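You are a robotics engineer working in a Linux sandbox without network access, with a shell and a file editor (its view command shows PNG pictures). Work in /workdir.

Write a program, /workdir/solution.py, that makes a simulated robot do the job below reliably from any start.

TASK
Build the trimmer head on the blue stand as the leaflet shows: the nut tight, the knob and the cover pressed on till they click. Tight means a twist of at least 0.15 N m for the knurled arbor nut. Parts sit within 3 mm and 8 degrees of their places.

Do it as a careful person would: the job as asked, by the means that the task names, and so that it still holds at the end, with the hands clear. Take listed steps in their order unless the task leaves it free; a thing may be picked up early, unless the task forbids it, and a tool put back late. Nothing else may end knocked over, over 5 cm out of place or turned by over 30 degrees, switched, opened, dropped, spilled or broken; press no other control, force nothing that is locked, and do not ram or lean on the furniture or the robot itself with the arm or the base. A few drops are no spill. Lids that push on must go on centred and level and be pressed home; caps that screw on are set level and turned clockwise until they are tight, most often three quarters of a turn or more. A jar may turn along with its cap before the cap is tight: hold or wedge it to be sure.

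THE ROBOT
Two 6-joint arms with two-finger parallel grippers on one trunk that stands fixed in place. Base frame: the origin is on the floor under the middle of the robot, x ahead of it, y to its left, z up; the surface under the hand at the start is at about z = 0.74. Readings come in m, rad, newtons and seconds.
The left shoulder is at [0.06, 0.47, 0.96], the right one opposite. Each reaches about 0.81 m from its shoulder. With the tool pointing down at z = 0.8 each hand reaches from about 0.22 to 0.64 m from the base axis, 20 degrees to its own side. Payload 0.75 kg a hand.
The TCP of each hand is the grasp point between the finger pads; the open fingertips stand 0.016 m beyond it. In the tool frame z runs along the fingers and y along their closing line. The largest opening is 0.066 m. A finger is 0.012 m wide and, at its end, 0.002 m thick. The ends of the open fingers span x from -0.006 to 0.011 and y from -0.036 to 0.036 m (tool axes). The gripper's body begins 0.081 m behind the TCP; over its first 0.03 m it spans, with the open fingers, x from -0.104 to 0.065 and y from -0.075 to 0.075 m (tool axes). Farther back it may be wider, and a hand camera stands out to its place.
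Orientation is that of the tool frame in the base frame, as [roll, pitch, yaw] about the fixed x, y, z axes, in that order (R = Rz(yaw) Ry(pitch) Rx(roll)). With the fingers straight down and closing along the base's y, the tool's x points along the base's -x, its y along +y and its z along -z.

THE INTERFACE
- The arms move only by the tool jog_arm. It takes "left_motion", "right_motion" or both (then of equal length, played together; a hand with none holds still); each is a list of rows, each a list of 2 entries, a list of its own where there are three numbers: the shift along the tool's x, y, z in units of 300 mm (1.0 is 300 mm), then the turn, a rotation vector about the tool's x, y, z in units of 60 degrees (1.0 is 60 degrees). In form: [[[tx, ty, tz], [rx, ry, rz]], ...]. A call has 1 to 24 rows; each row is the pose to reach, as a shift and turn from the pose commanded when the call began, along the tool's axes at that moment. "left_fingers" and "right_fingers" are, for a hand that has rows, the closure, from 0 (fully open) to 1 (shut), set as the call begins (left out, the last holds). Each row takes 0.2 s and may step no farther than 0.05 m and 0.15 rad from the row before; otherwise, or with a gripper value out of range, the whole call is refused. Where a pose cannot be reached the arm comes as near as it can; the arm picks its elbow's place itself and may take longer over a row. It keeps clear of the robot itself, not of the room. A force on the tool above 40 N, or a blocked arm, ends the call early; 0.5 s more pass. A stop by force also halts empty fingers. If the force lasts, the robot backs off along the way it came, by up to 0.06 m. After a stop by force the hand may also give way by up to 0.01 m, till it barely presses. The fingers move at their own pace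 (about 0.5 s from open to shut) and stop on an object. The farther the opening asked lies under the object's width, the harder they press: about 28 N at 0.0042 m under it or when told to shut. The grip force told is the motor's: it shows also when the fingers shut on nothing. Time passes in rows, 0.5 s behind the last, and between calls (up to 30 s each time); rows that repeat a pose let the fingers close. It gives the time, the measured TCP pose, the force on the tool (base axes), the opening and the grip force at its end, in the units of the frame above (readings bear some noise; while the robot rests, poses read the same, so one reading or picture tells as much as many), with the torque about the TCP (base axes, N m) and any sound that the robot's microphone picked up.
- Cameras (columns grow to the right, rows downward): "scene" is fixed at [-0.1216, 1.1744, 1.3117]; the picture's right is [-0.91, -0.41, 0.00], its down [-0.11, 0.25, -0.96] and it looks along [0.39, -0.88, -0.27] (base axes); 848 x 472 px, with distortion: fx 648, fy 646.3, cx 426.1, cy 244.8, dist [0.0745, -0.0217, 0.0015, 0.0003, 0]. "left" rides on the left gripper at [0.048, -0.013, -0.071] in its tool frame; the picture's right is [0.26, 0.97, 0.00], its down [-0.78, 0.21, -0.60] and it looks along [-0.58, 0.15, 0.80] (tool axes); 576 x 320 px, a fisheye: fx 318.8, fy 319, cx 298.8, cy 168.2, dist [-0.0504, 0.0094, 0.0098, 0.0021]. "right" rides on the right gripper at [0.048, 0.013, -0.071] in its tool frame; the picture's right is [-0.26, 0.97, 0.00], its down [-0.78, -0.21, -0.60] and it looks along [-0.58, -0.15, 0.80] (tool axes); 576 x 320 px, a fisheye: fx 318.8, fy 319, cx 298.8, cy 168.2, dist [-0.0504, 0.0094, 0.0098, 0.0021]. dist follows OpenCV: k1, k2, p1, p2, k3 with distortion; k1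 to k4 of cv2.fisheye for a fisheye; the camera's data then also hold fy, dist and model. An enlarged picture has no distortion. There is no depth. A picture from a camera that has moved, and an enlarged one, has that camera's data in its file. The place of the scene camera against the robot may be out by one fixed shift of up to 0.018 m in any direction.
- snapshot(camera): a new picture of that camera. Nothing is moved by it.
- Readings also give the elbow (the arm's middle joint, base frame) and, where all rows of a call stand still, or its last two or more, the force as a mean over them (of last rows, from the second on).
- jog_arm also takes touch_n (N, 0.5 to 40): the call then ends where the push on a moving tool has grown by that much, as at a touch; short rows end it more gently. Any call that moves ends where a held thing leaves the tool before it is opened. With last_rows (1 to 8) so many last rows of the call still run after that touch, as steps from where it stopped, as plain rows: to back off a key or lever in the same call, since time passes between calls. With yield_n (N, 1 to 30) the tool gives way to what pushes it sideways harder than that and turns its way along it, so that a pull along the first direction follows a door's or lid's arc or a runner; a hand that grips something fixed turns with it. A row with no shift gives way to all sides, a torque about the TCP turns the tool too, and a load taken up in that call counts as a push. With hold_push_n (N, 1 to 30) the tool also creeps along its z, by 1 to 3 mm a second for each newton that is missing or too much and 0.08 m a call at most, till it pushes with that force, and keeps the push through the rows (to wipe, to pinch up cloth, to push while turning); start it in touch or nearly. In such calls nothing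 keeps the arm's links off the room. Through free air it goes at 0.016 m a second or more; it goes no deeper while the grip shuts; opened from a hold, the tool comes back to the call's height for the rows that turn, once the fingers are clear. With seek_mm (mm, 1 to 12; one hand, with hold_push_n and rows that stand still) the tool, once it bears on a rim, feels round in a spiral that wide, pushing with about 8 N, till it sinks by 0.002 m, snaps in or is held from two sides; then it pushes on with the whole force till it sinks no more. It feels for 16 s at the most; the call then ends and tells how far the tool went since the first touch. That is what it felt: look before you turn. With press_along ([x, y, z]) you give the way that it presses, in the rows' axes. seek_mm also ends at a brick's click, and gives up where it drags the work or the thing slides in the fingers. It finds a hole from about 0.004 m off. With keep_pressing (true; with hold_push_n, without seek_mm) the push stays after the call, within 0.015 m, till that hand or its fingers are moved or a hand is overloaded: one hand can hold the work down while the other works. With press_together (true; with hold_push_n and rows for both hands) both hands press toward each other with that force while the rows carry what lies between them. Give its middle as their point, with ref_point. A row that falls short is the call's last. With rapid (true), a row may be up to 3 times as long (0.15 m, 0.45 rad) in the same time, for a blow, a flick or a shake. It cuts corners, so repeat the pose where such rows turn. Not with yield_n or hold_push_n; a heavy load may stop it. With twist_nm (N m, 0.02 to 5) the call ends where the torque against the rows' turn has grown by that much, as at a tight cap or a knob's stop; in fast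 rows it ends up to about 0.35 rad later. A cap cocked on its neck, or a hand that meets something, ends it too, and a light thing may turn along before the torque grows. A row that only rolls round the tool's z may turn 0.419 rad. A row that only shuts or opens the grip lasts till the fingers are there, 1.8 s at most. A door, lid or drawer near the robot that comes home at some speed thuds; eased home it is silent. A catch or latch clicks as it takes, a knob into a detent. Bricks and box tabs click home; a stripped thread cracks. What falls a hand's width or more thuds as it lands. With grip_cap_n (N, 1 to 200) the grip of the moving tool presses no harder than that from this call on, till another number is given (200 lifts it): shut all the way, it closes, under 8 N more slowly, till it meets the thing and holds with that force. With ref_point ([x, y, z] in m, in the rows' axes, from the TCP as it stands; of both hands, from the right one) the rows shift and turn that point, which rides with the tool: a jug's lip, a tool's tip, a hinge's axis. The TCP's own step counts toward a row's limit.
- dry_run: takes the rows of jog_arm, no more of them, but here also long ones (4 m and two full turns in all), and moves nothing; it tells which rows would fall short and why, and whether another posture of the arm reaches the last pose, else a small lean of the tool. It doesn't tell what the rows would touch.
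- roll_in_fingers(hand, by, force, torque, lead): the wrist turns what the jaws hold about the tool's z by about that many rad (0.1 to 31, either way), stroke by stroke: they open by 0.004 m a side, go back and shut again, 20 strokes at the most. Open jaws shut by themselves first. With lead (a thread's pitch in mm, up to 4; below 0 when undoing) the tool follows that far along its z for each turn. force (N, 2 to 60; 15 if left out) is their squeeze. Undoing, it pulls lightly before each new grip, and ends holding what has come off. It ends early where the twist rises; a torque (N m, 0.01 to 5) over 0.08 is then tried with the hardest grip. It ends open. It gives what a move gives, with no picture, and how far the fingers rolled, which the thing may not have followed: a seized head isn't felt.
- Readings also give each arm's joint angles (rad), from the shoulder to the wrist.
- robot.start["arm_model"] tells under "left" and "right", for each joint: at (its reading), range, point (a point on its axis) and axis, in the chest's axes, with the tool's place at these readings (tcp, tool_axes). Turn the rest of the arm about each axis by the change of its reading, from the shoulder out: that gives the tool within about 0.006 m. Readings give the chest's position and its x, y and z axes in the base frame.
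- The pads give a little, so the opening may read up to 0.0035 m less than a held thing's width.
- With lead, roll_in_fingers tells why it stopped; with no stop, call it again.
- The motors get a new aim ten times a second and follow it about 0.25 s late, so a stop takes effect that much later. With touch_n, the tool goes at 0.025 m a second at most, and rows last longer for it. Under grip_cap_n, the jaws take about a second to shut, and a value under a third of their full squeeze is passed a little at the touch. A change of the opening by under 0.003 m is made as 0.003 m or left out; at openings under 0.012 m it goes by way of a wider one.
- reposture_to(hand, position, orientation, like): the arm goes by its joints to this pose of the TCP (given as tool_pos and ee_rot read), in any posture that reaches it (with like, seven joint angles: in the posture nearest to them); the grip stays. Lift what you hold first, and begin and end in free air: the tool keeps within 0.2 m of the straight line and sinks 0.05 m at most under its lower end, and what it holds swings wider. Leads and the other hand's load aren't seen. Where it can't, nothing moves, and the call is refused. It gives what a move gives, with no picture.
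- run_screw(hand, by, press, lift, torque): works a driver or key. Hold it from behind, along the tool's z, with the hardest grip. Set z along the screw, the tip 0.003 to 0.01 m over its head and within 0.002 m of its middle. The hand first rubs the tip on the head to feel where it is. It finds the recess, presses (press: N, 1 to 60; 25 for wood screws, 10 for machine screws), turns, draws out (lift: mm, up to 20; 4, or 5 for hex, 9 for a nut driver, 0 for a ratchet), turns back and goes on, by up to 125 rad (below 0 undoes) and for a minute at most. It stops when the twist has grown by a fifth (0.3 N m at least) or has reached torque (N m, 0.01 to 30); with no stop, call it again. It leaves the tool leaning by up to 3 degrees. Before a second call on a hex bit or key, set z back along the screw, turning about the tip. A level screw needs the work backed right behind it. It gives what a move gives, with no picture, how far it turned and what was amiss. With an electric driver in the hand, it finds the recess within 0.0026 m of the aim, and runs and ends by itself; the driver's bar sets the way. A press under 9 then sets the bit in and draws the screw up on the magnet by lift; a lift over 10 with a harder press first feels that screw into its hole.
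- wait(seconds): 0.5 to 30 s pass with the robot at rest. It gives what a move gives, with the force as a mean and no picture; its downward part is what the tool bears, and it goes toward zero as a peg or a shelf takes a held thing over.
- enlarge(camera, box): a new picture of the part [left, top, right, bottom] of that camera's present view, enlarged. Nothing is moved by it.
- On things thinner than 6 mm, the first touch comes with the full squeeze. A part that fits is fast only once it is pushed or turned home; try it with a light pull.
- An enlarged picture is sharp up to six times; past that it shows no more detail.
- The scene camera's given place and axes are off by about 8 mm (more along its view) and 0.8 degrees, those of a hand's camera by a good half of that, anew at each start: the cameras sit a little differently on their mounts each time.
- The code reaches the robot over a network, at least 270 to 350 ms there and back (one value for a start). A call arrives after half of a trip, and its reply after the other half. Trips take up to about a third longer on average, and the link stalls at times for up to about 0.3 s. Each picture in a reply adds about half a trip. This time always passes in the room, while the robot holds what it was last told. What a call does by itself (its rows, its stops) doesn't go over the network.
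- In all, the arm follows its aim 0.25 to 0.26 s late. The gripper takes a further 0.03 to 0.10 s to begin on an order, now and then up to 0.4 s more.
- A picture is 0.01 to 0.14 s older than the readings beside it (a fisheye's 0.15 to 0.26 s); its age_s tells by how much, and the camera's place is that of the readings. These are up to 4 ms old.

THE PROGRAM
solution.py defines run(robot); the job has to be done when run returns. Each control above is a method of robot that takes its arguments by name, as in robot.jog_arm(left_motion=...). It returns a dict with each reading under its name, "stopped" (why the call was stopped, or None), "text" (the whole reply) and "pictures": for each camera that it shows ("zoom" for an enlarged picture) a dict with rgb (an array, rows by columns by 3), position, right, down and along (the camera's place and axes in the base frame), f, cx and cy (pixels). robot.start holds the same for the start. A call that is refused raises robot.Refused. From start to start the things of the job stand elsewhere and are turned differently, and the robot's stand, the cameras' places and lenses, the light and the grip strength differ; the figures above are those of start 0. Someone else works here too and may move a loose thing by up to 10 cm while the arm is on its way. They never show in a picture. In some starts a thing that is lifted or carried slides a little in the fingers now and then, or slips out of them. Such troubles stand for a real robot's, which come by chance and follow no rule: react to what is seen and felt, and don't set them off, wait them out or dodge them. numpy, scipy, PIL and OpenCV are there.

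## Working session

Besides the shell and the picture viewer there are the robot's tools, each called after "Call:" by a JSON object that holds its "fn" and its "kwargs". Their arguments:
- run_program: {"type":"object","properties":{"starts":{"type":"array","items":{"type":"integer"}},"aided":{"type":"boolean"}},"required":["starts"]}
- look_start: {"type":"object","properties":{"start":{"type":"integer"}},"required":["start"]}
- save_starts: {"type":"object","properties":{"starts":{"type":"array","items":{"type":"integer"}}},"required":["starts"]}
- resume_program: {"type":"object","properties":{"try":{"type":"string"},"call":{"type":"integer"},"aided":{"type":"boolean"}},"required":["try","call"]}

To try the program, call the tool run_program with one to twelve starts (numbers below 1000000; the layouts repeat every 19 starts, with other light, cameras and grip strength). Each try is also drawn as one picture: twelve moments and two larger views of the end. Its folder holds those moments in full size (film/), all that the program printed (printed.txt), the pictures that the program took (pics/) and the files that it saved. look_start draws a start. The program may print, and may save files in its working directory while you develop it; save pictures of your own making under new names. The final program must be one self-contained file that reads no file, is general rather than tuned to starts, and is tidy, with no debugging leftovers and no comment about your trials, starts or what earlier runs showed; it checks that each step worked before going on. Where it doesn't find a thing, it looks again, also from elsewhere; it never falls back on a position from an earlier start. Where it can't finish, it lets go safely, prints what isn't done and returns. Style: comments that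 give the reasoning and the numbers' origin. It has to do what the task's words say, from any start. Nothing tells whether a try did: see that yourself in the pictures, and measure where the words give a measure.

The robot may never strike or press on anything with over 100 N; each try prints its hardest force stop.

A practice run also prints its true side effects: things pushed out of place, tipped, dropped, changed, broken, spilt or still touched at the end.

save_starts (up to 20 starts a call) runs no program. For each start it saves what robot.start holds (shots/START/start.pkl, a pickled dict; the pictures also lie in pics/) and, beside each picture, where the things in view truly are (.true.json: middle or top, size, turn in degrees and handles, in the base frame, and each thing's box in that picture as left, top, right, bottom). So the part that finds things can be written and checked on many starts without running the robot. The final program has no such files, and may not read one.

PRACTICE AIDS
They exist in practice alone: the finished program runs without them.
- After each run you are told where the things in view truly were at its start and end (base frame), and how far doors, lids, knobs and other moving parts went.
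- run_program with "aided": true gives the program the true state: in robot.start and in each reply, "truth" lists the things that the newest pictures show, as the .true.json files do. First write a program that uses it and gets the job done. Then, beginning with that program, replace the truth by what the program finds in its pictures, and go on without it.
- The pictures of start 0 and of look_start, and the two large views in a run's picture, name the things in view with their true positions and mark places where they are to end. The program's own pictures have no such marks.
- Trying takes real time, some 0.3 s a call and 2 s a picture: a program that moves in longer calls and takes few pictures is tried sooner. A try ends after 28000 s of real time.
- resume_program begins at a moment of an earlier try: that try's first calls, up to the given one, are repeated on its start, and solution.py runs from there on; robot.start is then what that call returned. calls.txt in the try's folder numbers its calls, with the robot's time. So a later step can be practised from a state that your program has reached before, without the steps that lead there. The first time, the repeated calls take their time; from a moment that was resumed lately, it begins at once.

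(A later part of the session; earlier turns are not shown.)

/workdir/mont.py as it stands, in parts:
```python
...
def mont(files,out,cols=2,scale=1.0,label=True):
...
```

View /workdir/v/a.png

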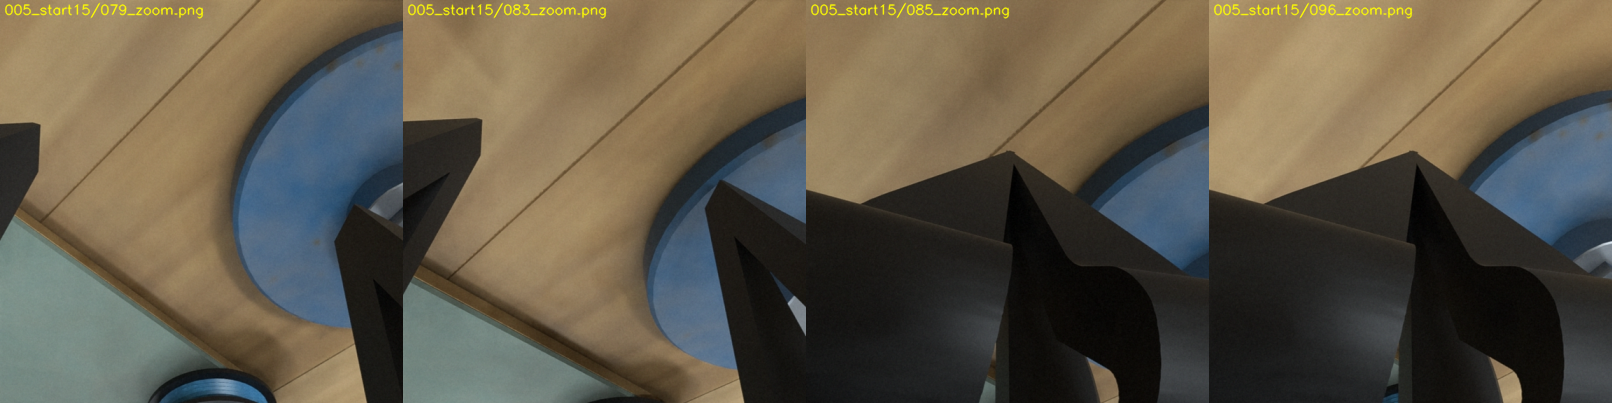

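View /workdir/v/b.png

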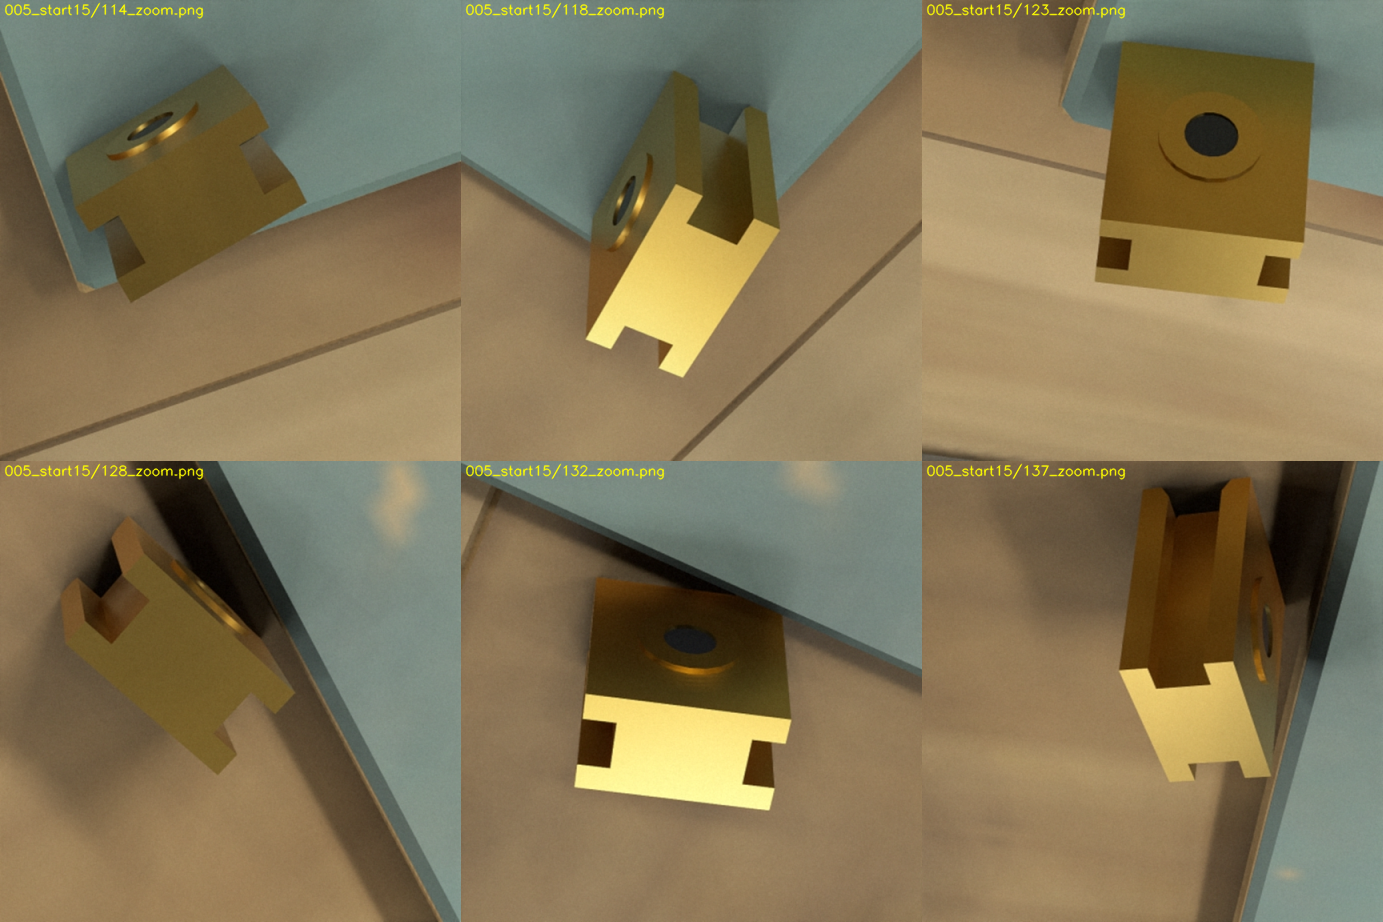

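```bash
cd /workdir
cat > dev/base1.py <<'E'
import numpy as np, cv2, json, pickle, time
from scipy.spatial.transform import Rotation as Rot
np.set_printoptions(precision=4,suppress=True,linewidth=160)
def rv(v): return cv2.Rodrigues(np.asarray(v,float))[0]
def logR(R): return Rot.from_matrix(R).as_rotvec()
def pose(R=None,p=(0,0,0)):
    T=np.eye(4); T[:3,3]=p
    if R is not None: T[:3,:3]=R
    return T
inv=np.linalg.inv
def down(yaw,tilt=0,az=0):
    R=rv([0,0,yaw])@np.diag([-1.,1,-1])
    return rv(np.array([np.sin(az),-np.cos(az),0])*tilt)@R
class Kin:
    def __init__(s,start,n):
        m=start['arm_model'][n]; j=[0,1,3,4,5,6]; s.n=n
        s.at=np.array(m['at'])[j]; s.pt=np.array(m['point'])[j]+[0,0,.96]; s.ax=np.array(m['axis'])[j]
        s.ax/=np.linalg.norm(s.ax,axis=1)[:,None]
        s.T0=pose(Rot.from_matrix(np.array(m['tool_axes']).T).as_matrix(),np.array(m['tcp'])+[0,0,.96])
        s.sh=s.pt[1]
    def fk(s,q):
        T=np.eye(4); A=[];P=[]
        for i in range(6):
            A.append(T[:3,:3]@s.ax[i]); P.append(T[:3,:3]@s.pt[i]+T[:3,3])
            R=rv(s.ax[i]*(q[i]-s.at[i])); T=T@pose(R,s.pt[i]-R@s.pt[i])
        T=T@s.T0; A=np.array(A)
        return T,np.vstack([np.cross(A,T[:3,3]-np.array(P)).T,A.T])
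    def ik(s,T,q):
        q=np.array(q,float)
        for i in range(60):
            C,J=s.fk(q); e=np.r_[T[:3,3]-C[:3,3],logR(T[:3,:3]@C[:3,:3].T)]
            if np.abs(e).max()<1e-7: return q
            d=np.linalg.solve(J.T@J+1e-7*np.eye(6),J.T@e); q+=d*min(1,.3/np.abs(d).max())
        return None
class Arm:
    def __init__(s,robot,name):
        s.robot,s.n=robot,name; s.k=Kin(robot.start,name); s.log=[]; s.qc=None; s.take(robot.start); s.qc=s.q.copy()
    def take(s,r):
        s.r=r; s.T=pose(Rot.from_euler('xyz',r[s.n+'_ee_rot']).as_matrix(),r[s.n+'_tool_pos'])
        s.qr=np.array(r[s.n+'_joint angles'])[[0,1,3,4,5,6]]; s.q=s.k.ik(s.T,s.qr)
        s.F=np.array(r[s.n+'_contact_force']); s.M=np.array(r[s.n+'_moment']); s.w=r[s.n+'_gripper_width']; s.g=r[s.n+'_finger_force']
        s.tau=s.k.fk(s.q)[1].T@np.r_[s.F,s.M]
        s.log.append(dict(t=r['time_s'],q=s.q,qr=s.qr,qc=s.qc,tau=s.tau,T=s.T,F=s.F,M=s.M))
    def play(s,qs,fingers=None,**kw):
        C=inv(s.k.fk(s.qc)[0]); rows=[]
        for q in qs:
            D=C@s.k.fk(q)[0]; rows.append([list(D[:3,3]/.3),list(logR(D[:3,:3])/(np.pi/3))])
        a={s.n+'_motion':rows}
        if fingers is not None: a[s.n+'_fingers']=fingers
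        r=s.robot.jog_arm(**a,**kw); s.qc=np.array(qs[-1]); s.take(r)
        if r['stopped']: print('STOP',r['stopped'])
        return r
    def goq(s,q,step=.03,astep=.12,**kw):
        A,B=s.k.fk(s.qc)[0],s.k.fk(q)[0]
        n=int(max(np.linalg.norm(A[:3,3]-B[:3,3])/step,np.abs(q-s.qc).sum()/astep))+1
        qs=[s.qc+(q-s.qc)*k/n for k in range(1,n+1)]
        for i in range(0,n,24): s.play(qs[i:i+24],**kw)
    def go(s,T,**kw):
        q=s.k.ik(T,s.qc); assert q is not None
        s.goq(q,**kw)
    def az(s,p): return np.arctan2(p[1]-s.k.sh[1],p[0]-s.k.sh[0])
    def zoom(s,c,half):
        x=int(np.clip(c[0],half,576-half)); y=int(np.clip(c[1],10,310)); hy=min(half,y,320-y)
        return s.robot.enlarge(camera=s.n,box=[x-half,y-hy,x+half,y+hy])
def TR(r,n,i=0): return [t for t in r['truth'] if t['name'].endswith(n)][i]
E
cat dev/base1.py - > solution.py <<'E'
def run(robot):
    L,Rr=Arm(robot,'left'),Arm(robot,'right')
    Rr.go(pose(down(.6),[.25,-.35,1.0]))
    for A,p in ((L,[.40,.05,.87]),(L,[.35,.30,.87]),(Rr,[.40,-.15,.87])):
        if A is Rr: L.go(pose(down(-.6),[.25,.35,1.0]))
        A.go(pose(down(A.az(p)),p)); q0=A.qc.copy()
        st=np.array([.002,.003,.003,.006,.006,.008])
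        for sg in (1,)*14+(-1,)*24+(1,)*24+(-1,)*14:
            A.play([A.qc+sg*st*[1,1,1,1,1,1]])
        for big in (1,-1,1,-1):
            A.play([A.qc+big*st*k*3 for k in range(1,7)])
    pickle.dump((L.log,Rr.log),open('log.pkl','wb'))
E
```

```text
(no output)
```

Call:
{"fn": "run_program", "kwargs": {"starts": [15,3]}}

```text
start 15: the program ran to its end; ended at 287 s after 246 calls; force stops 0; side effects: none; picture: runs/006_start15/film.png
truly, at the start (base frame, m): arbor stand middle [0.344, 0.032, 0.766], turned -180.0 degrees; head housing middle [0.466, 0.337, 0.77], turned 32.0 degrees; line eyelet middle [0.479, 0.2, 0.759], turned -170.0 degrees; line eyelet middle [0.366, 0.178, 0.75], turned -73.0 degrees; clamp washer middle [0.343, 0.358, 0.758], turned -90.0 degrees; bump spring middle [0.314, -0.071, 0.763], turned -177.0 degrees; wound line spool middle [0.484, -0.083, 0.774], turned 59.0 degrees; knurled arbor nut middle [0.331, 0.135, 0.748], turned 81.0 degrees; bump knob middle [0.311, -0.263, 0.76], turned -92.0 degrees; head cover middle [0.431, -0.215, 0.761], turned -90.0 degrees; housing board middle [0.401, 0.298, 0.748], turned -90.0 degrees; spool board middle [0.397, -0.162, 0.744], turned -90.0 degrees; trimmer head leaflet middle [0.702, 0.078, 0.873], turned -82.0 degrees
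truly, at the end (base frame, m): arbor stand middle [0.344, 0.032, 0.766], turned -180.0 degrees; head housing middle [0.466, 0.337, 0.77], turned 32.0 degrees; line eyelet middle [0.479, 0.2, 0.759], turned -170.0 degrees; line eyelet middle [0.366, 0.178, 0.75], turned -73.0 degrees; clamp washer middle [0.343, 0.358, 0.758], turned -90.0 degrees; bump spring middle [0.314, -0.071, 0.763], turned -177.0 degrees; wound line spool middle [0.484, -0.083, 0.774], turned 59.0 degrees; knurled arbor nut middle [0.331, 0.135, 0.748], turned 81.0 degrees; bump knob middle [0.311, -0.263, 0.76], turned -92.0 degrees; head cover middle [0.431, -0.215, 0.761], turned -90.0 degrees; spool board middle [0.397, -0.162, 0.744], turned -90.0 degrees; housing board middle [0.401, 0.298, 0.748], turned -90.0 degrees; trimmer head leaflet middle [0.702, 0.078, 0.873], turned -82.0 degrees; green work t-shirt middle [0.679, -0.448, 0.8], its own corners (two of the hem, then the upper outer ends) [[0.714, -0.364, 0.747], [0.696, -0.404, 0.746], [0.635, -0.373, 0.763], [0.651, -0.367, 0.746]], the middle of its top edge [0.671, -0.466, 0.841], 10% lying open; small laundry basket middle [0.675, -0.455, 0.785], turned -90.0 degrees

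start 3: the program ran to its end; ended at 276 s after 245 calls; force stops 0; side effects: none; picture: runs/006_start3/film.png
truly, at the start (base frame, m): arbor stand middle [0.478, -0.036, 0.766], turned 93.0 degrees; head housing middle [0.54, 0.22, 0.77], turned 73.0 degrees; line eyelet middle [0.531, 0.118, 0.759], turned 72.0 degrees; line eyelet middle [0.391, 0.119, 0.759], turned -130.0 degrees; clamp washer middle [0.393, 0.262, 0.758], turned -86.0 degrees; bump spring middle [0.397, -0.198, 0.763], turned 42.0 degrees; wound line spool middle [0.566, -0.155, 0.774], turned -78.0 degrees; knurled arbor nut middle [0.443, 0.099, 0.757], turned -72.0 degrees; bump knob middle [0.415, -0.262, 0.76], turned 79.0 degrees; head cover middle [0.537, -0.327, 0.761], turned 121.0 degrees; housing board middle [0.455, 0.206, 0.748], turned -86.0 degrees; spool board middle [0.484, -0.253, 0.744], turned -86.0 degrees
truly, at the end (base frame, m): arbor stand middle [0.478, -0.036, 0.766], turned 93.0 degrees; head housing middle [0.54, 0.22, 0.77], turned 73.0 degrees; line eyelet middle [0.531, 0.118, 0.759], turned 72.0 degrees; line eyelet middle [0.391, 0.119, 0.759], turned -130.0 degrees; clamp washer middle [0.393, 0.262, 0.758], turned -86.0 degrees; bump spring middle [0.397, -0.198, 0.763], turned 42.0 degrees; wound line spool middle [0.566, -0.155, 0.774], turned -78.0 degrees; knurled arbor nut middle [0.443, 0.099, 0.757], turned -72.0 degrees; bump knob middle [0.415, -0.262, 0.76], turned 79.0 degrees; head cover middle [0.537, -0.327, 0.761], turned 121.0 degrees; spool board middle [0.484, -0.253, 0.744], turned -86.0 degrees; housing board middle [0.455, 0.206, 0.748], turned -86.0 degrees; trimmer head leaflet middle [0.762,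 -0.069, 0.873], turned -78.0 degrees
```

```bash
cd /workdir; ls runs/006_start15; python3 -c "import matplotlib" ; cat > plot.py <<'E'
import cv2,numpy as np
COL=[(200,0,0),(0,0,220),(0,150,0),(150,0,150),(0,140,200),(90,90,90)]
def panel(series,title='',w=400,h=220,dots=True,line=True):
    im=np.full((h,w,3),255,np.uint8)
    X=np.concatenate([np.asarray(s[0],float) for s in series]);Y=np.concatenate([np.asarray(s[1],float) for s in series])
    x0,x1,y0,y1=X.min(),X.max()+1e-12,Y.min(),Y.max()+1e-12
    f=lambda x,y:(int(40+(x-x0)/(x1-x0)*(w-50)),int(h-18-(y-y0)/(y1-y0)*(h-36)))
    if y0<0<y1: cv2.line(im,f(x0,0),f(x1,0),(200,200,200))
    if x0<0<x1: cv2.line(im,f(0,y0),f(0,y1),(200,200,200))
    for k,(x,y) in enumerate(series):
        P=[f(a,b) for a,b in zip(x,y)]
        if line: cv2.polylines(im,[np.array(P)],False,COL[k%6],1,cv2.LINE_AA)
        if dots:
            for p in P: cv2.circle(im,p,2,COL[k%6],-1)
    for t,p in (('%.3g'%y1,(0,22)),('%.3g'%y0,(0,h-18)),('%.3g'%x0,(36,h-3)),('%.3g'%x1,(w-45,h-3)),(title,(80,12))): cv2.putText(im,t,p,0,.38,(0,0,0),1,cv2.LINE_AA)
    return im
E
python3 - <<'E'
import pickle,numpy as np
from plot import panel; from mont import mont
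np.set_printoptions(precision=4,suppress=True,linewidth=160)
P=[]
for s in (15,3):
  L,R=pickle.load(open(f'runs/006_start{s}/log.pkl','rb'))
  for nm,seg in (('L1',L[2:83]),('L2',L[83:163]),('R',R[-81:])):
    q=np.array([e['q'] for e in seg]);qc=np.array([e['qc'] for e in seg]);tau=np.array([e['tau'] for e in seg]);qr=np.array([e['qr'] for e in seg])
    print(s,nm,'q',q[0],'q-qr',np.abs(q-qr).max(0))
    e=qc-q
    k=[np.polyfit(e[:,j],tau[:,j],1) for j in range(6)]
    print('  kp',np.array(k)[:,0],'off',np.array(k)[:,1],'res',np.array([np.std(tau[:,j]-np.polyval(k[j],e[:,j])) for j in range(6)]))
    print('  big',e[-4:]*1e3)
    if (s,nm) in((15,'L1'),(15,'L2'),(15,'R'),(3,'L1')):
      for j in range(6): P.append(panel([((qc[:-4,j]-qc[1,j])*1e3,e[:-4,j]*1e3)],f'{s}{nm} j{j} lag vs cmd mrad',w=310))
mont(P,'v/a.png',6)
E
```

```text
calls.txt
film
film.png
log.pkl
pics
printed.txt
solution.py
15 L1 q [ 0.8862  0.753   1.0499 -0.0006  1.3514  0.008 ] q-qr [0.0015 0.0022 0.0036 0.002  0.0027 0.0027]
  kp [-35.5336 -45.8757   1.743  -27.6694 -64.1126  -8.89  ] off [ 0.0388 -0.4774 -0.1503  0.0366 -0.4898 -0.0016] res [0.3208 0.5458 0.991  0.1479 0.7196 0.0414]
  big [[ -8.7977 -32.6822   7.6124   1.2709  -7.9455 -10.7556]
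 [  8.5532  -1.985   21.4977   3.6392  -5.8839   4.8849]
 [ -4.2669 -30.932   10.1867   0.4712 -12.2568  -4.0492]
 [ -3.4133 -15.8586   7.309  -10.765    3.5044   8.4706]]
15 L2 q [ 0.5332  0.1421  2.0873  0.0158  0.9269 -0.0026] q-qr [0.0021 0.0019 0.0018 0.0021 0.0019 0.0037]
  kp [-17.9515 -71.208  -77.0671 -30.1301 -31.582   -9.2432] off [ 0.0026  0.0193 -0.0316 -0.2488 -0.0327  0.0277] res [0.1786 0.3096 0.4814 0.137  0.2328 0.0467]
  big [[  5.9989  15.5855   8.9851  -3.6728  -2.668   10.7363]
 [ -5.519  -10.8737  -3.3134 -13.3812  -4.7804   0.8587]
 [  3.995   12.1129   6.2536  -3.0072   1.5804   6.9624]
 [ -3.7281  -5.3772  -8.5279 -13.3441  -2.0814   2.6558]]
15 R q [ 0.7501  0.4858  1.5175  0.0094  1.1422 -0.0072] q-qr [0.0018 0.0015 0.0028 0.0027 0.0027 0.0019]
  kp [-29.3923 -74.2377 -87.683  -23.8536 -39.6035 -10.2575] off [ 0.0301 -0.0703  0.3687 -0.1573 -0.0634  0.0435] res [0.2344 0.4089 0.7199 0.1556 0.3968 0.0453]
  big [[  3.6541   5.6994  17.8183   0.16    -5.9781  10.0887]
 [ -4.6648 -22.0833   0.1184  -9.6409  -8.9994  -2.2016]
 [  5.3099   3.5917  15.5104   0.0734  -3.7206  12.0471]
 [ -4.3277 -17.9311  -5.2514  -9.5648  -7.802    0.1136]]
3 L1 q [0.8935 0.7493 1.0577 0.0069 1.3423 0.0066] q-qr [0.0015 0.0022 0.0033 0.0018 0.0027 0.0023]
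  kp [-24.8022 -50.3357 -47.4949 -20.7838 -44.0634 -10.3295] off [ 0.0421 -0.1583  0.3424  0.0117 -0.1202  0.0011] res [0.254  0.6412 1.1678 0.1329 0.8262 0.0461]
  big [[ -6.1905 -27.9522   7.6569   0.1657 -14.7064  -6.9051]
 [  6.3848   2.325   16.601    2.9593  -1.4485   9.023 ]
 [ -4.2682 -20.3244 -14.0094  -0.7194   8.3364  -3.7784]
 [ -0.4851  -9.8459   3.3988  -9.5432   6.4097   7.6808]]
3 L2 q [ 0.5302  0.1327  2.0935  0.0172  0.9203 -0.0086] q-qr [0.0016 0.0018 0.0023 0.0023 0.0024 0.0031]
  kp [-15.9261 -88.7283 -80.6697 -27.4572 -37.9067  -8.0925] off [-0.0134  0.2043 -0.15   -0.2873  0.2128  0.0447] res [0.1772 0.2977 0.5337 0.1345 0.2273 0.0449]
  big [[  5.065   15.5004   1.8539  -6.2085   4.6833  13.7456]
 [ -4.0484  -3.3466 -20.7418 -11.0069   5.1336  -2.0045]
 [  5.5589  14.4695   5.604   -8.289    0.1324  15.8842]
 [ -3.1203  -4.8338 -11.3409 -10.9081   4.2121  -1.1453]]
3 R q [0.7548 0.4855 1.5209 0.0017 1.142  0.0007] q-qr [0.0014 0.0019 0.0022 0.0021 0.0021 0.0021]
  kp [-13.6673 -65.8091 -66.578  -29.8504 -41.1154 -11.9288] off [-0.0247 -0.1298  0.2518 -0.1073 -0.0945 -0.0124] res [0.2316 0.3901 0.705  0.131  0.3619 0.049 ]
  big [[  4.2416   6.0869  10.1566  -1.8565   1.7085   8.1454]
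 [ -2.5585 -20.1703  -3.9163  -6.3802  -5.8812  -4.4206]
 [  6.9914   6.5055  10.5619  -1.6682   0.8184   8.7309]
 [ -4.6514 -14.939   -8.5115  -6.4035  -4.511   -5.4959]]Traceback (most recent call last):
  File "<string>", line 1, in <module>
    import matplotlib
ModuleNotFoundError: No module named 'matplotlib'
```

View /workdir/v/a.png

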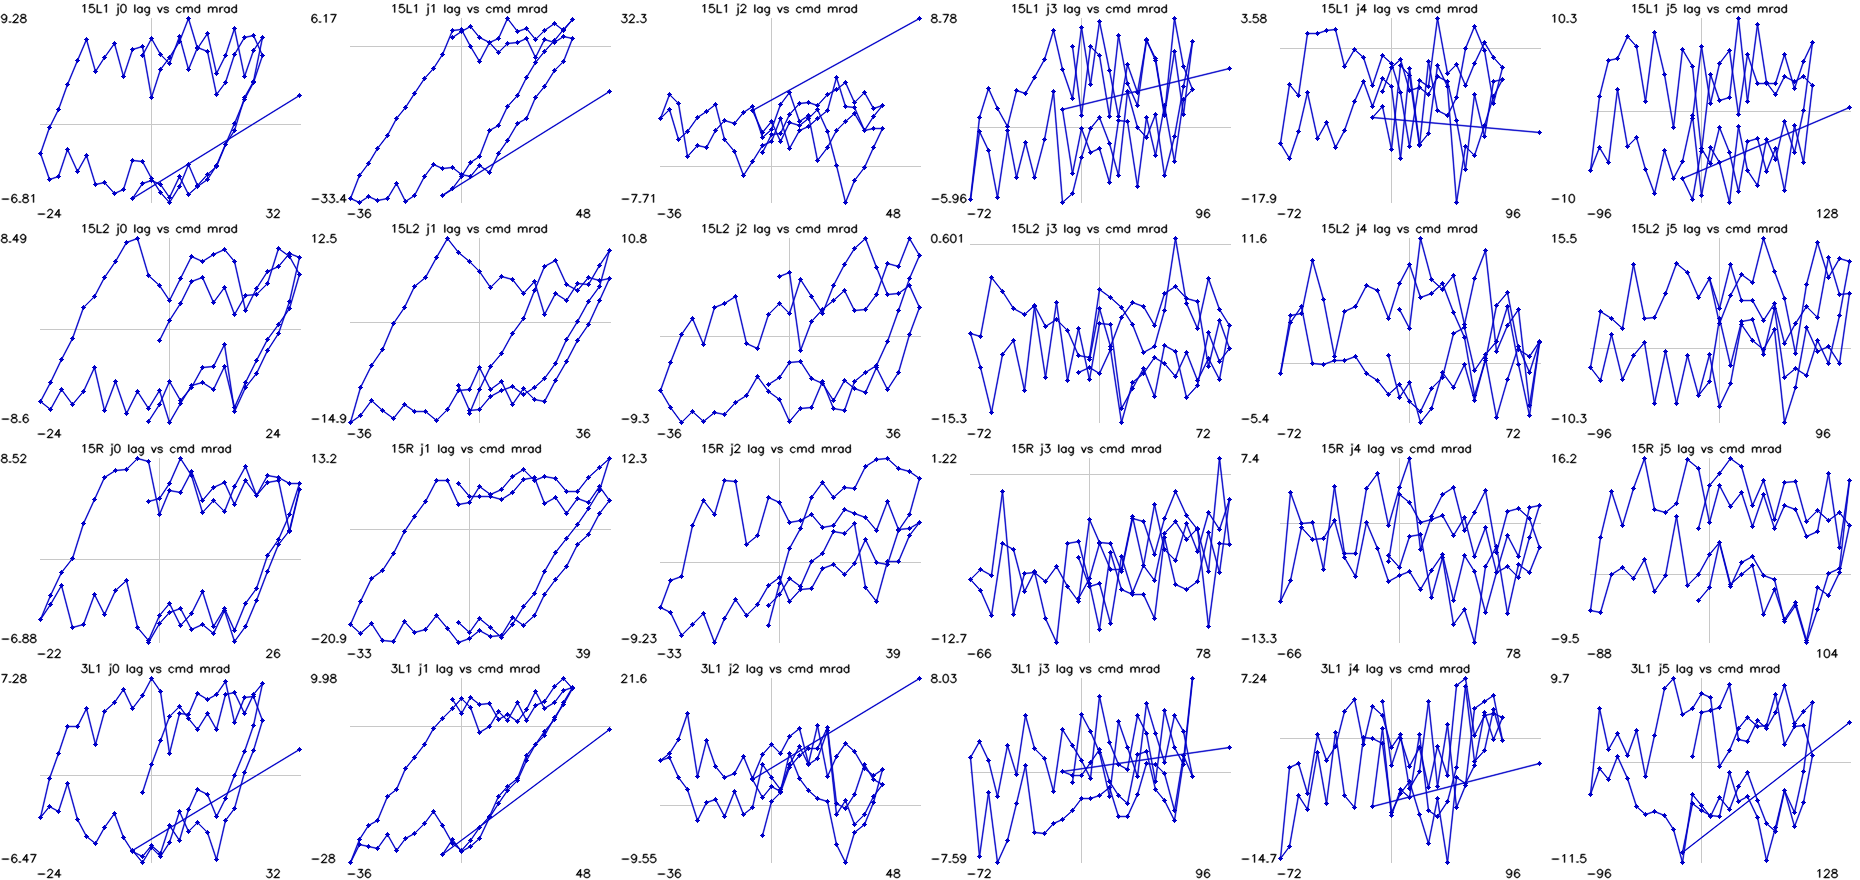

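```bash
cd /workdir; python3 - <<'E'
import pickle,numpy as np
np.set_printoptions(precision=1,suppress=True,linewidth=180,formatter={'float':'{:5.1f}'.format})
L,R=pickle.load(open(f'runs/006_start15/log.pkl','rb'))
seg=R[-81:]
for a,b in list(zip(seg[:-1],seg[1:]))[:44]:
    print((b['q']-a['q'])*1e3,(b['qc']-b['q'])*1e3,(b['qr']-b['q'])*1e3,b['tau']*10)
E
```

```text
[  1.8   5.4  -1.9   4.4  -1.6   1.9] [  5.1   6.1  -2.4  -7.9   3.3  12.4] [  0.1  -1.2  -0.6  -1.8   0.4   0.3] [ -0.8   2.7  15.8  -1.0  10.3  -0.5]
[  0.7   3.0  -1.1   3.4   6.9   6.4] [  6.4   6.1   1.7  -5.2   2.3  14.0] [ -0.6  -0.3   0.4  -0.2  -0.5  -1.1] [ -1.2  -2.1   9.4  -1.9   7.3  -1.2]
[ -0.1   3.0   0.6   8.0   8.1   5.8] [  8.5   6.1   4.0  -7.2   0.2  16.2] [ -0.5  -0.3  -0.2  -1.2   1.3   0.1] [ -1.4  -7.0   3.0  -1.9   5.1  -1.2]
[  3.5   3.5  -0.6   6.0   5.7   9.2] [  7.0   5.6   7.6  -7.2   0.5  15.0] [ -0.0   0.2   0.4   1.8  -0.4  -0.2] [ -4.1  -4.7  -0.4  -2.5   1.4  -0.9]
[  5.1   1.8   1.2   2.0   5.5  13.5] [  3.9   6.7   9.4  -3.2   1.0   9.5] [ -0.1   0.4   1.1  -0.2  -0.9   0.4] [  1.2  -8.9  -8.2   0.1  -1.7  -0.8]
[  1.0   0.4   4.8   9.7   8.2   4.5] [  5.0   9.3   7.6  -6.9  -1.3  13.1] [  0.9  -0.0  -0.6   1.1  -0.2   0.9] [  2.8  -7.8  -6.5   0.2  -1.8  -1.2]
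[  2.9   2.7   1.8   1.4   4.0  13.5] [  4.1   9.6   8.8  -2.3   0.7   7.6] [ -1.0   0.3  -0.4  -0.3   0.8  -0.6] [ -2.7  -9.8 -10.3  -2.0  -3.6  -0.8]
[ -0.0   7.8   3.1   9.4  10.4   2.7] [  6.1   4.8   8.7  -5.7  -3.7  12.8] [ -0.9  -0.5  -0.5   0.3   0.4   0.7] [ -1.8  -0.7   5.0  -1.9   3.6  -1.0]
[  0.3   2.0   0.5   6.8   2.7   7.9] [  7.8   5.8  11.2  -6.5  -0.4  13.0] [ -1.2  -0.5   1.0   0.5  -0.3  -0.2] [ -1.1  -6.5  -5.4  -1.3  -1.4  -0.8]
[  4.4   5.9   2.2   3.2  11.1  13.7] [  5.4   3.0  12.1  -3.7  -5.5   7.3] [  0.3   0.6   0.8  -0.7  -0.4   0.2] [ -2.5  -4.9   0.2  -2.2   1.8  -0.9]
[  0.4   0.3   2.8   8.1   1.8   6.5] [  7.0   5.6  12.3  -5.8  -1.4   8.8] [ -0.0   0.3   0.0   0.2  -1.2  -1.3] [ -3.5  -7.0  -7.9  -2.5  -2.7  -0.9]
[  2.2   3.7   4.2   3.1   8.4   9.4] [  6.9   4.9  11.1  -2.9  -3.7   7.5] [  0.8  -0.4  -1.2   0.1   1.4  -0.7] [ -3.9  -6.7  -3.4  -2.4   0.0  -0.8]
[  2.5  -0.0   3.4   7.3   0.5   6.9] [  6.4   7.9  10.7  -4.2   1.8   8.6] [  0.3  -0.4  -0.6  -0.2   0.9  -0.6] [ -5.3 -11.4 -10.2  -2.7  -2.8  -0.7]
[  2.0   5.5   3.8   3.7   5.8   9.8] [  6.4   5.4   9.8  -1.9   2.0   6.8] [  0.3   0.1   0.6   0.1   0.1   0.7] [ -4.1 -10.6  -9.5  -2.6  -2.4  -1.0]
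[  0.5  -0.6   1.2  -0.4  -2.5  -1.4] [  3.8   3.0   5.7  -7.4  -1.5   0.2] [ -0.2   0.7  -0.6   0.6   0.6   0.1] [ -2.0  -3.5  -0.8  -0.4   1.3   0.9]
[  0.2   0.9  -1.1  -9.0  -1.5  -4.8] [  1.7  -0.9   3.8  -4.4  -6.0  -3.0] [ -0.4  -0.2   0.5   0.6  -0.9  -0.1] [  0.4   1.6   4.6   0.6   3.1   0.7]
[ -0.7  -1.1   1.0  -2.3  -7.2  -9.2] [  0.4  -2.9  -0.2  -8.1  -4.8  -1.8] [  0.3   0.8  -0.4  -1.1   1.3   0.0] [  5.0   9.9  17.8   2.3   8.9   0.7]
[  0.8   1.0  -3.2  -5.4  -5.3  -0.5] [ -2.4  -6.9   0.1  -8.7  -5.5  -9.3] [ -0.5  -0.2   0.8  -0.7  -0.4   0.6] [ -2.1  13.7  19.0  -0.4   8.2   0.9]
[ -0.8  -0.6  -5.6  -6.4  -1.6 -13.4] [ -3.6  -9.3   2.7  -8.4  -9.9  -3.9] [  0.3   0.4  -0.5  -1.4  -0.8  -0.1] [  5.5   9.2  15.0   2.8   6.8   0.6]
[  0.3  -0.2  -0.2  -9.6 -10.6  -5.6] [ -6.0 -12.1  -0.1  -4.8  -5.3  -6.3] [ -0.0   0.6  -0.4   1.2  -1.2   0.5] [ -2.7   6.0  -0.1  -0.1  -2.2   1.0]
[ -3.9   1.0  -1.7   0.1  -7.8 -12.2] [ -4.1 -16.1  -1.4 -10.9  -3.5  -2.2] [ -0.1  -0.4   1.4  -0.9  -1.4  -1.3] [  3.1  11.6   3.9   2.5  -1.9   1.3]
[ -0.5  -1.2  -4.2  -7.8  -0.9  -4.5] [ -5.6 -17.9  -0.2  -9.1  -8.6  -5.7] [  0.4   0.8  -1.4  -0.1   0.5  -0.8] [ -2.1   9.7   6.0  -0.1   0.0   0.8]
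[ -4.9  -4.5  -2.5  -6.0 -11.2 -14.9] [ -2.7 -16.4  -0.6  -9.1  -3.4   1.2] [  0.3  -0.7  -0.9   0.9  -0.3  -0.9] [ -0.2   9.1  -1.1   0.0  -4.3   0.6]
[ -0.1   0.4  -0.7  -6.4  -4.2  -6.7] [ -4.5 -19.7  -2.9  -8.7  -5.2  -0.1] [  0.4  -1.1  -0.2   0.3   0.9  -0.2] [ -0.8  14.0   4.8   0.6  -2.5   0.5]
[ -1.0  -2.8  -2.8  -8.8  -3.9  -6.6] [ -5.5 -19.9  -3.1  -5.9  -7.3  -1.4] [  1.5   0.8  -0.3  -0.9  -1.2  -0.6] [  2.9  13.6   7.3   1.4  -0.1  -0.0]
[ -3.8  -4.1  -1.6  -0.2  -8.0 -13.9] [ -3.7 -18.8  -4.5 -11.7  -5.4   4.4] [  0.3  -1.1   1.3   0.3  -1.3  -0.7] [  0.9  16.1  12.1   1.1   2.5   0.7]
[ -1.0  -1.5  -5.7  -9.5  -5.5  -6.2] [ -4.7 -20.3  -1.7  -8.3  -5.9   2.7] [ -0.7  -0.6   2.0  -0.3  -1.7  -1.5] [  1.2  12.9   9.0   1.0   1.3   0.7]
[  0.1  -2.4  -2.1  -9.2  -5.4  -5.2] [ -6.7 -20.9  -2.6  -5.1  -6.5  -0.1] [ -0.8  -0.2   0.2  -0.1  -1.4  -1.3] [  1.2   9.8   6.0   1.7   0.5   1.1]
[ -3.0  -5.5  -0.8  -5.9  -9.7  -6.6] [ -5.7 -18.5  -4.8  -5.2  -2.7  -1.5] [ -1.8   0.2  -1.0   0.8  -0.6  -1.7] [  4.3  11.8   1.7   2.5  -3.3   0.6]
[ -6.0  -5.5  -1.6   1.5  -8.8 -17.6] [ -1.7 -16.0  -6.2 -12.7   0.1   8.1] [  1.2  -0.3   0.6  -0.7   0.2   1.9] [  5.2   8.7   0.7   2.3  -2.9   0.4]
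[ -1.1  -0.4  -4.9  -7.8   0.1   0.3] [ -2.6 -18.6  -4.3 -10.9  -5.9  -0.2] [  0.3   0.1  -1.5   0.1   0.2   0.7] [  2.2  12.9  10.2   2.0   1.4   0.9]
[  0.0  -2.4  -0.8  -9.5  -8.1  -5.8] [ -4.6 -19.1  -6.5  -7.4  -3.8  -2.4] [  0.3   1.5  -0.8  -0.4   1.3   0.5] [  0.8  16.5  10.0   1.4   0.7   0.9]
[ -3.7  -5.0  -0.3  -4.5 -10.2 -12.5] [ -2.9 -17.2  -9.2  -8.9   0.3   2.1] [  1.0   0.5  -1.5  -1.9   0.5   0.9] [  2.0  15.4   9.8   1.3   1.1   0.0]
[  0.5   0.7  -6.4  -9.1  -4.0  -5.3] [ -5.4 -20.9  -5.9  -5.7  -1.7  -0.6] [  0.5  -0.2  -1.1   0.3  -0.5  -0.8] [ -0.3  14.1   9.4   1.6   1.4   1.2]
[ -1.8  -3.2  -1.6  -6.5  -5.9  -9.6] [ -5.7 -20.7  -7.2  -5.2  -1.8   1.0] [  0.3  -0.0   0.5  -0.2  -1.7  -0.2] [ -0.7  16.8   8.9   0.8  -0.8   0.8]
[ -5.5  -6.2  -1.8  -0.6  -7.3  -6.9] [ -2.2 -17.5  -8.5 -10.7  -0.5  -0.1] [  0.8   1.2  -0.7  -0.7   2.7   1.8] [  3.3  16.4  12.6   2.6   2.2   0.8]
[ -0.4  -1.1  -5.6  -7.9  -0.1  -2.8] [ -3.7 -19.4  -5.8  -8.8  -6.4  -5.3] [  1.2   0.3  -0.0   0.2   0.7   1.5] [ -0.4  14.9   7.9   1.5   0.2   0.9]
[ -0.7  -4.8  -3.6  -6.8  -3.6  -8.3] [ -5.0 -17.6  -5.2  -7.9  -8.8  -5.1] [ -0.1   0.1  -0.4   0.1   0.3   0.8] [ -0.2   9.2   2.7   1.3  -1.1   0.9]
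[ -0.1  -1.2  -0.1   5.2  -6.3  -2.2] [ -2.9 -13.4  -2.0  -7.2   3.5   5.1] [  0.0  -0.7  -0.3  -0.2  -0.3   1.0] [  3.8   4.4 -14.5   0.9 -12.0   0.1]
[  0.1  -1.3   2.5   6.5   9.5   1.6] [ -1.0  -9.1  -1.5  -7.7   0.0  11.5] [ -0.1   0.6  -2.8  -1.7   1.1   1.4] [  5.4   7.0   1.2   1.4  -2.3  -0.3]
[  0.9   1.6  -2.9  -0.3   5.9  12.8] [  0.1  -7.6   4.4  -1.3   0.1   6.7] [ -1.0  -0.9   0.1   2.7  -1.7  -1.4] [  2.0  -0.3 -11.0   0.3  -8.1  -0.5]
[ -0.9  -0.1   0.1  15.3  11.3   2.8] [  3.0  -4.5   7.3 -10.6  -5.2  12.0] [ -0.0  -0.8   0.1   1.4  -0.0  -0.2] [ -1.9   4.1  -1.8  -1.1  -3.3  -0.1]
[  0.0  -1.1   4.7   2.9  -3.3   3.8] [  5.0  -0.4   5.7  -7.5   4.1  16.2] [ -0.0   0.3  -0.6  -0.5   1.3  -0.9] [ -0.1 -10.3 -16.8  -0.8  -7.7  -0.6]
[  0.1   0.2  -1.0   5.9  13.4  15.2] [  6.9   2.4   9.7  -7.4  -3.3   9.0] [ -0.2   0.1   0.4   0.6  -0.2  -0.1] [  3.0  -1.9  -0.1  -0.2   0.5  -1.1]
```

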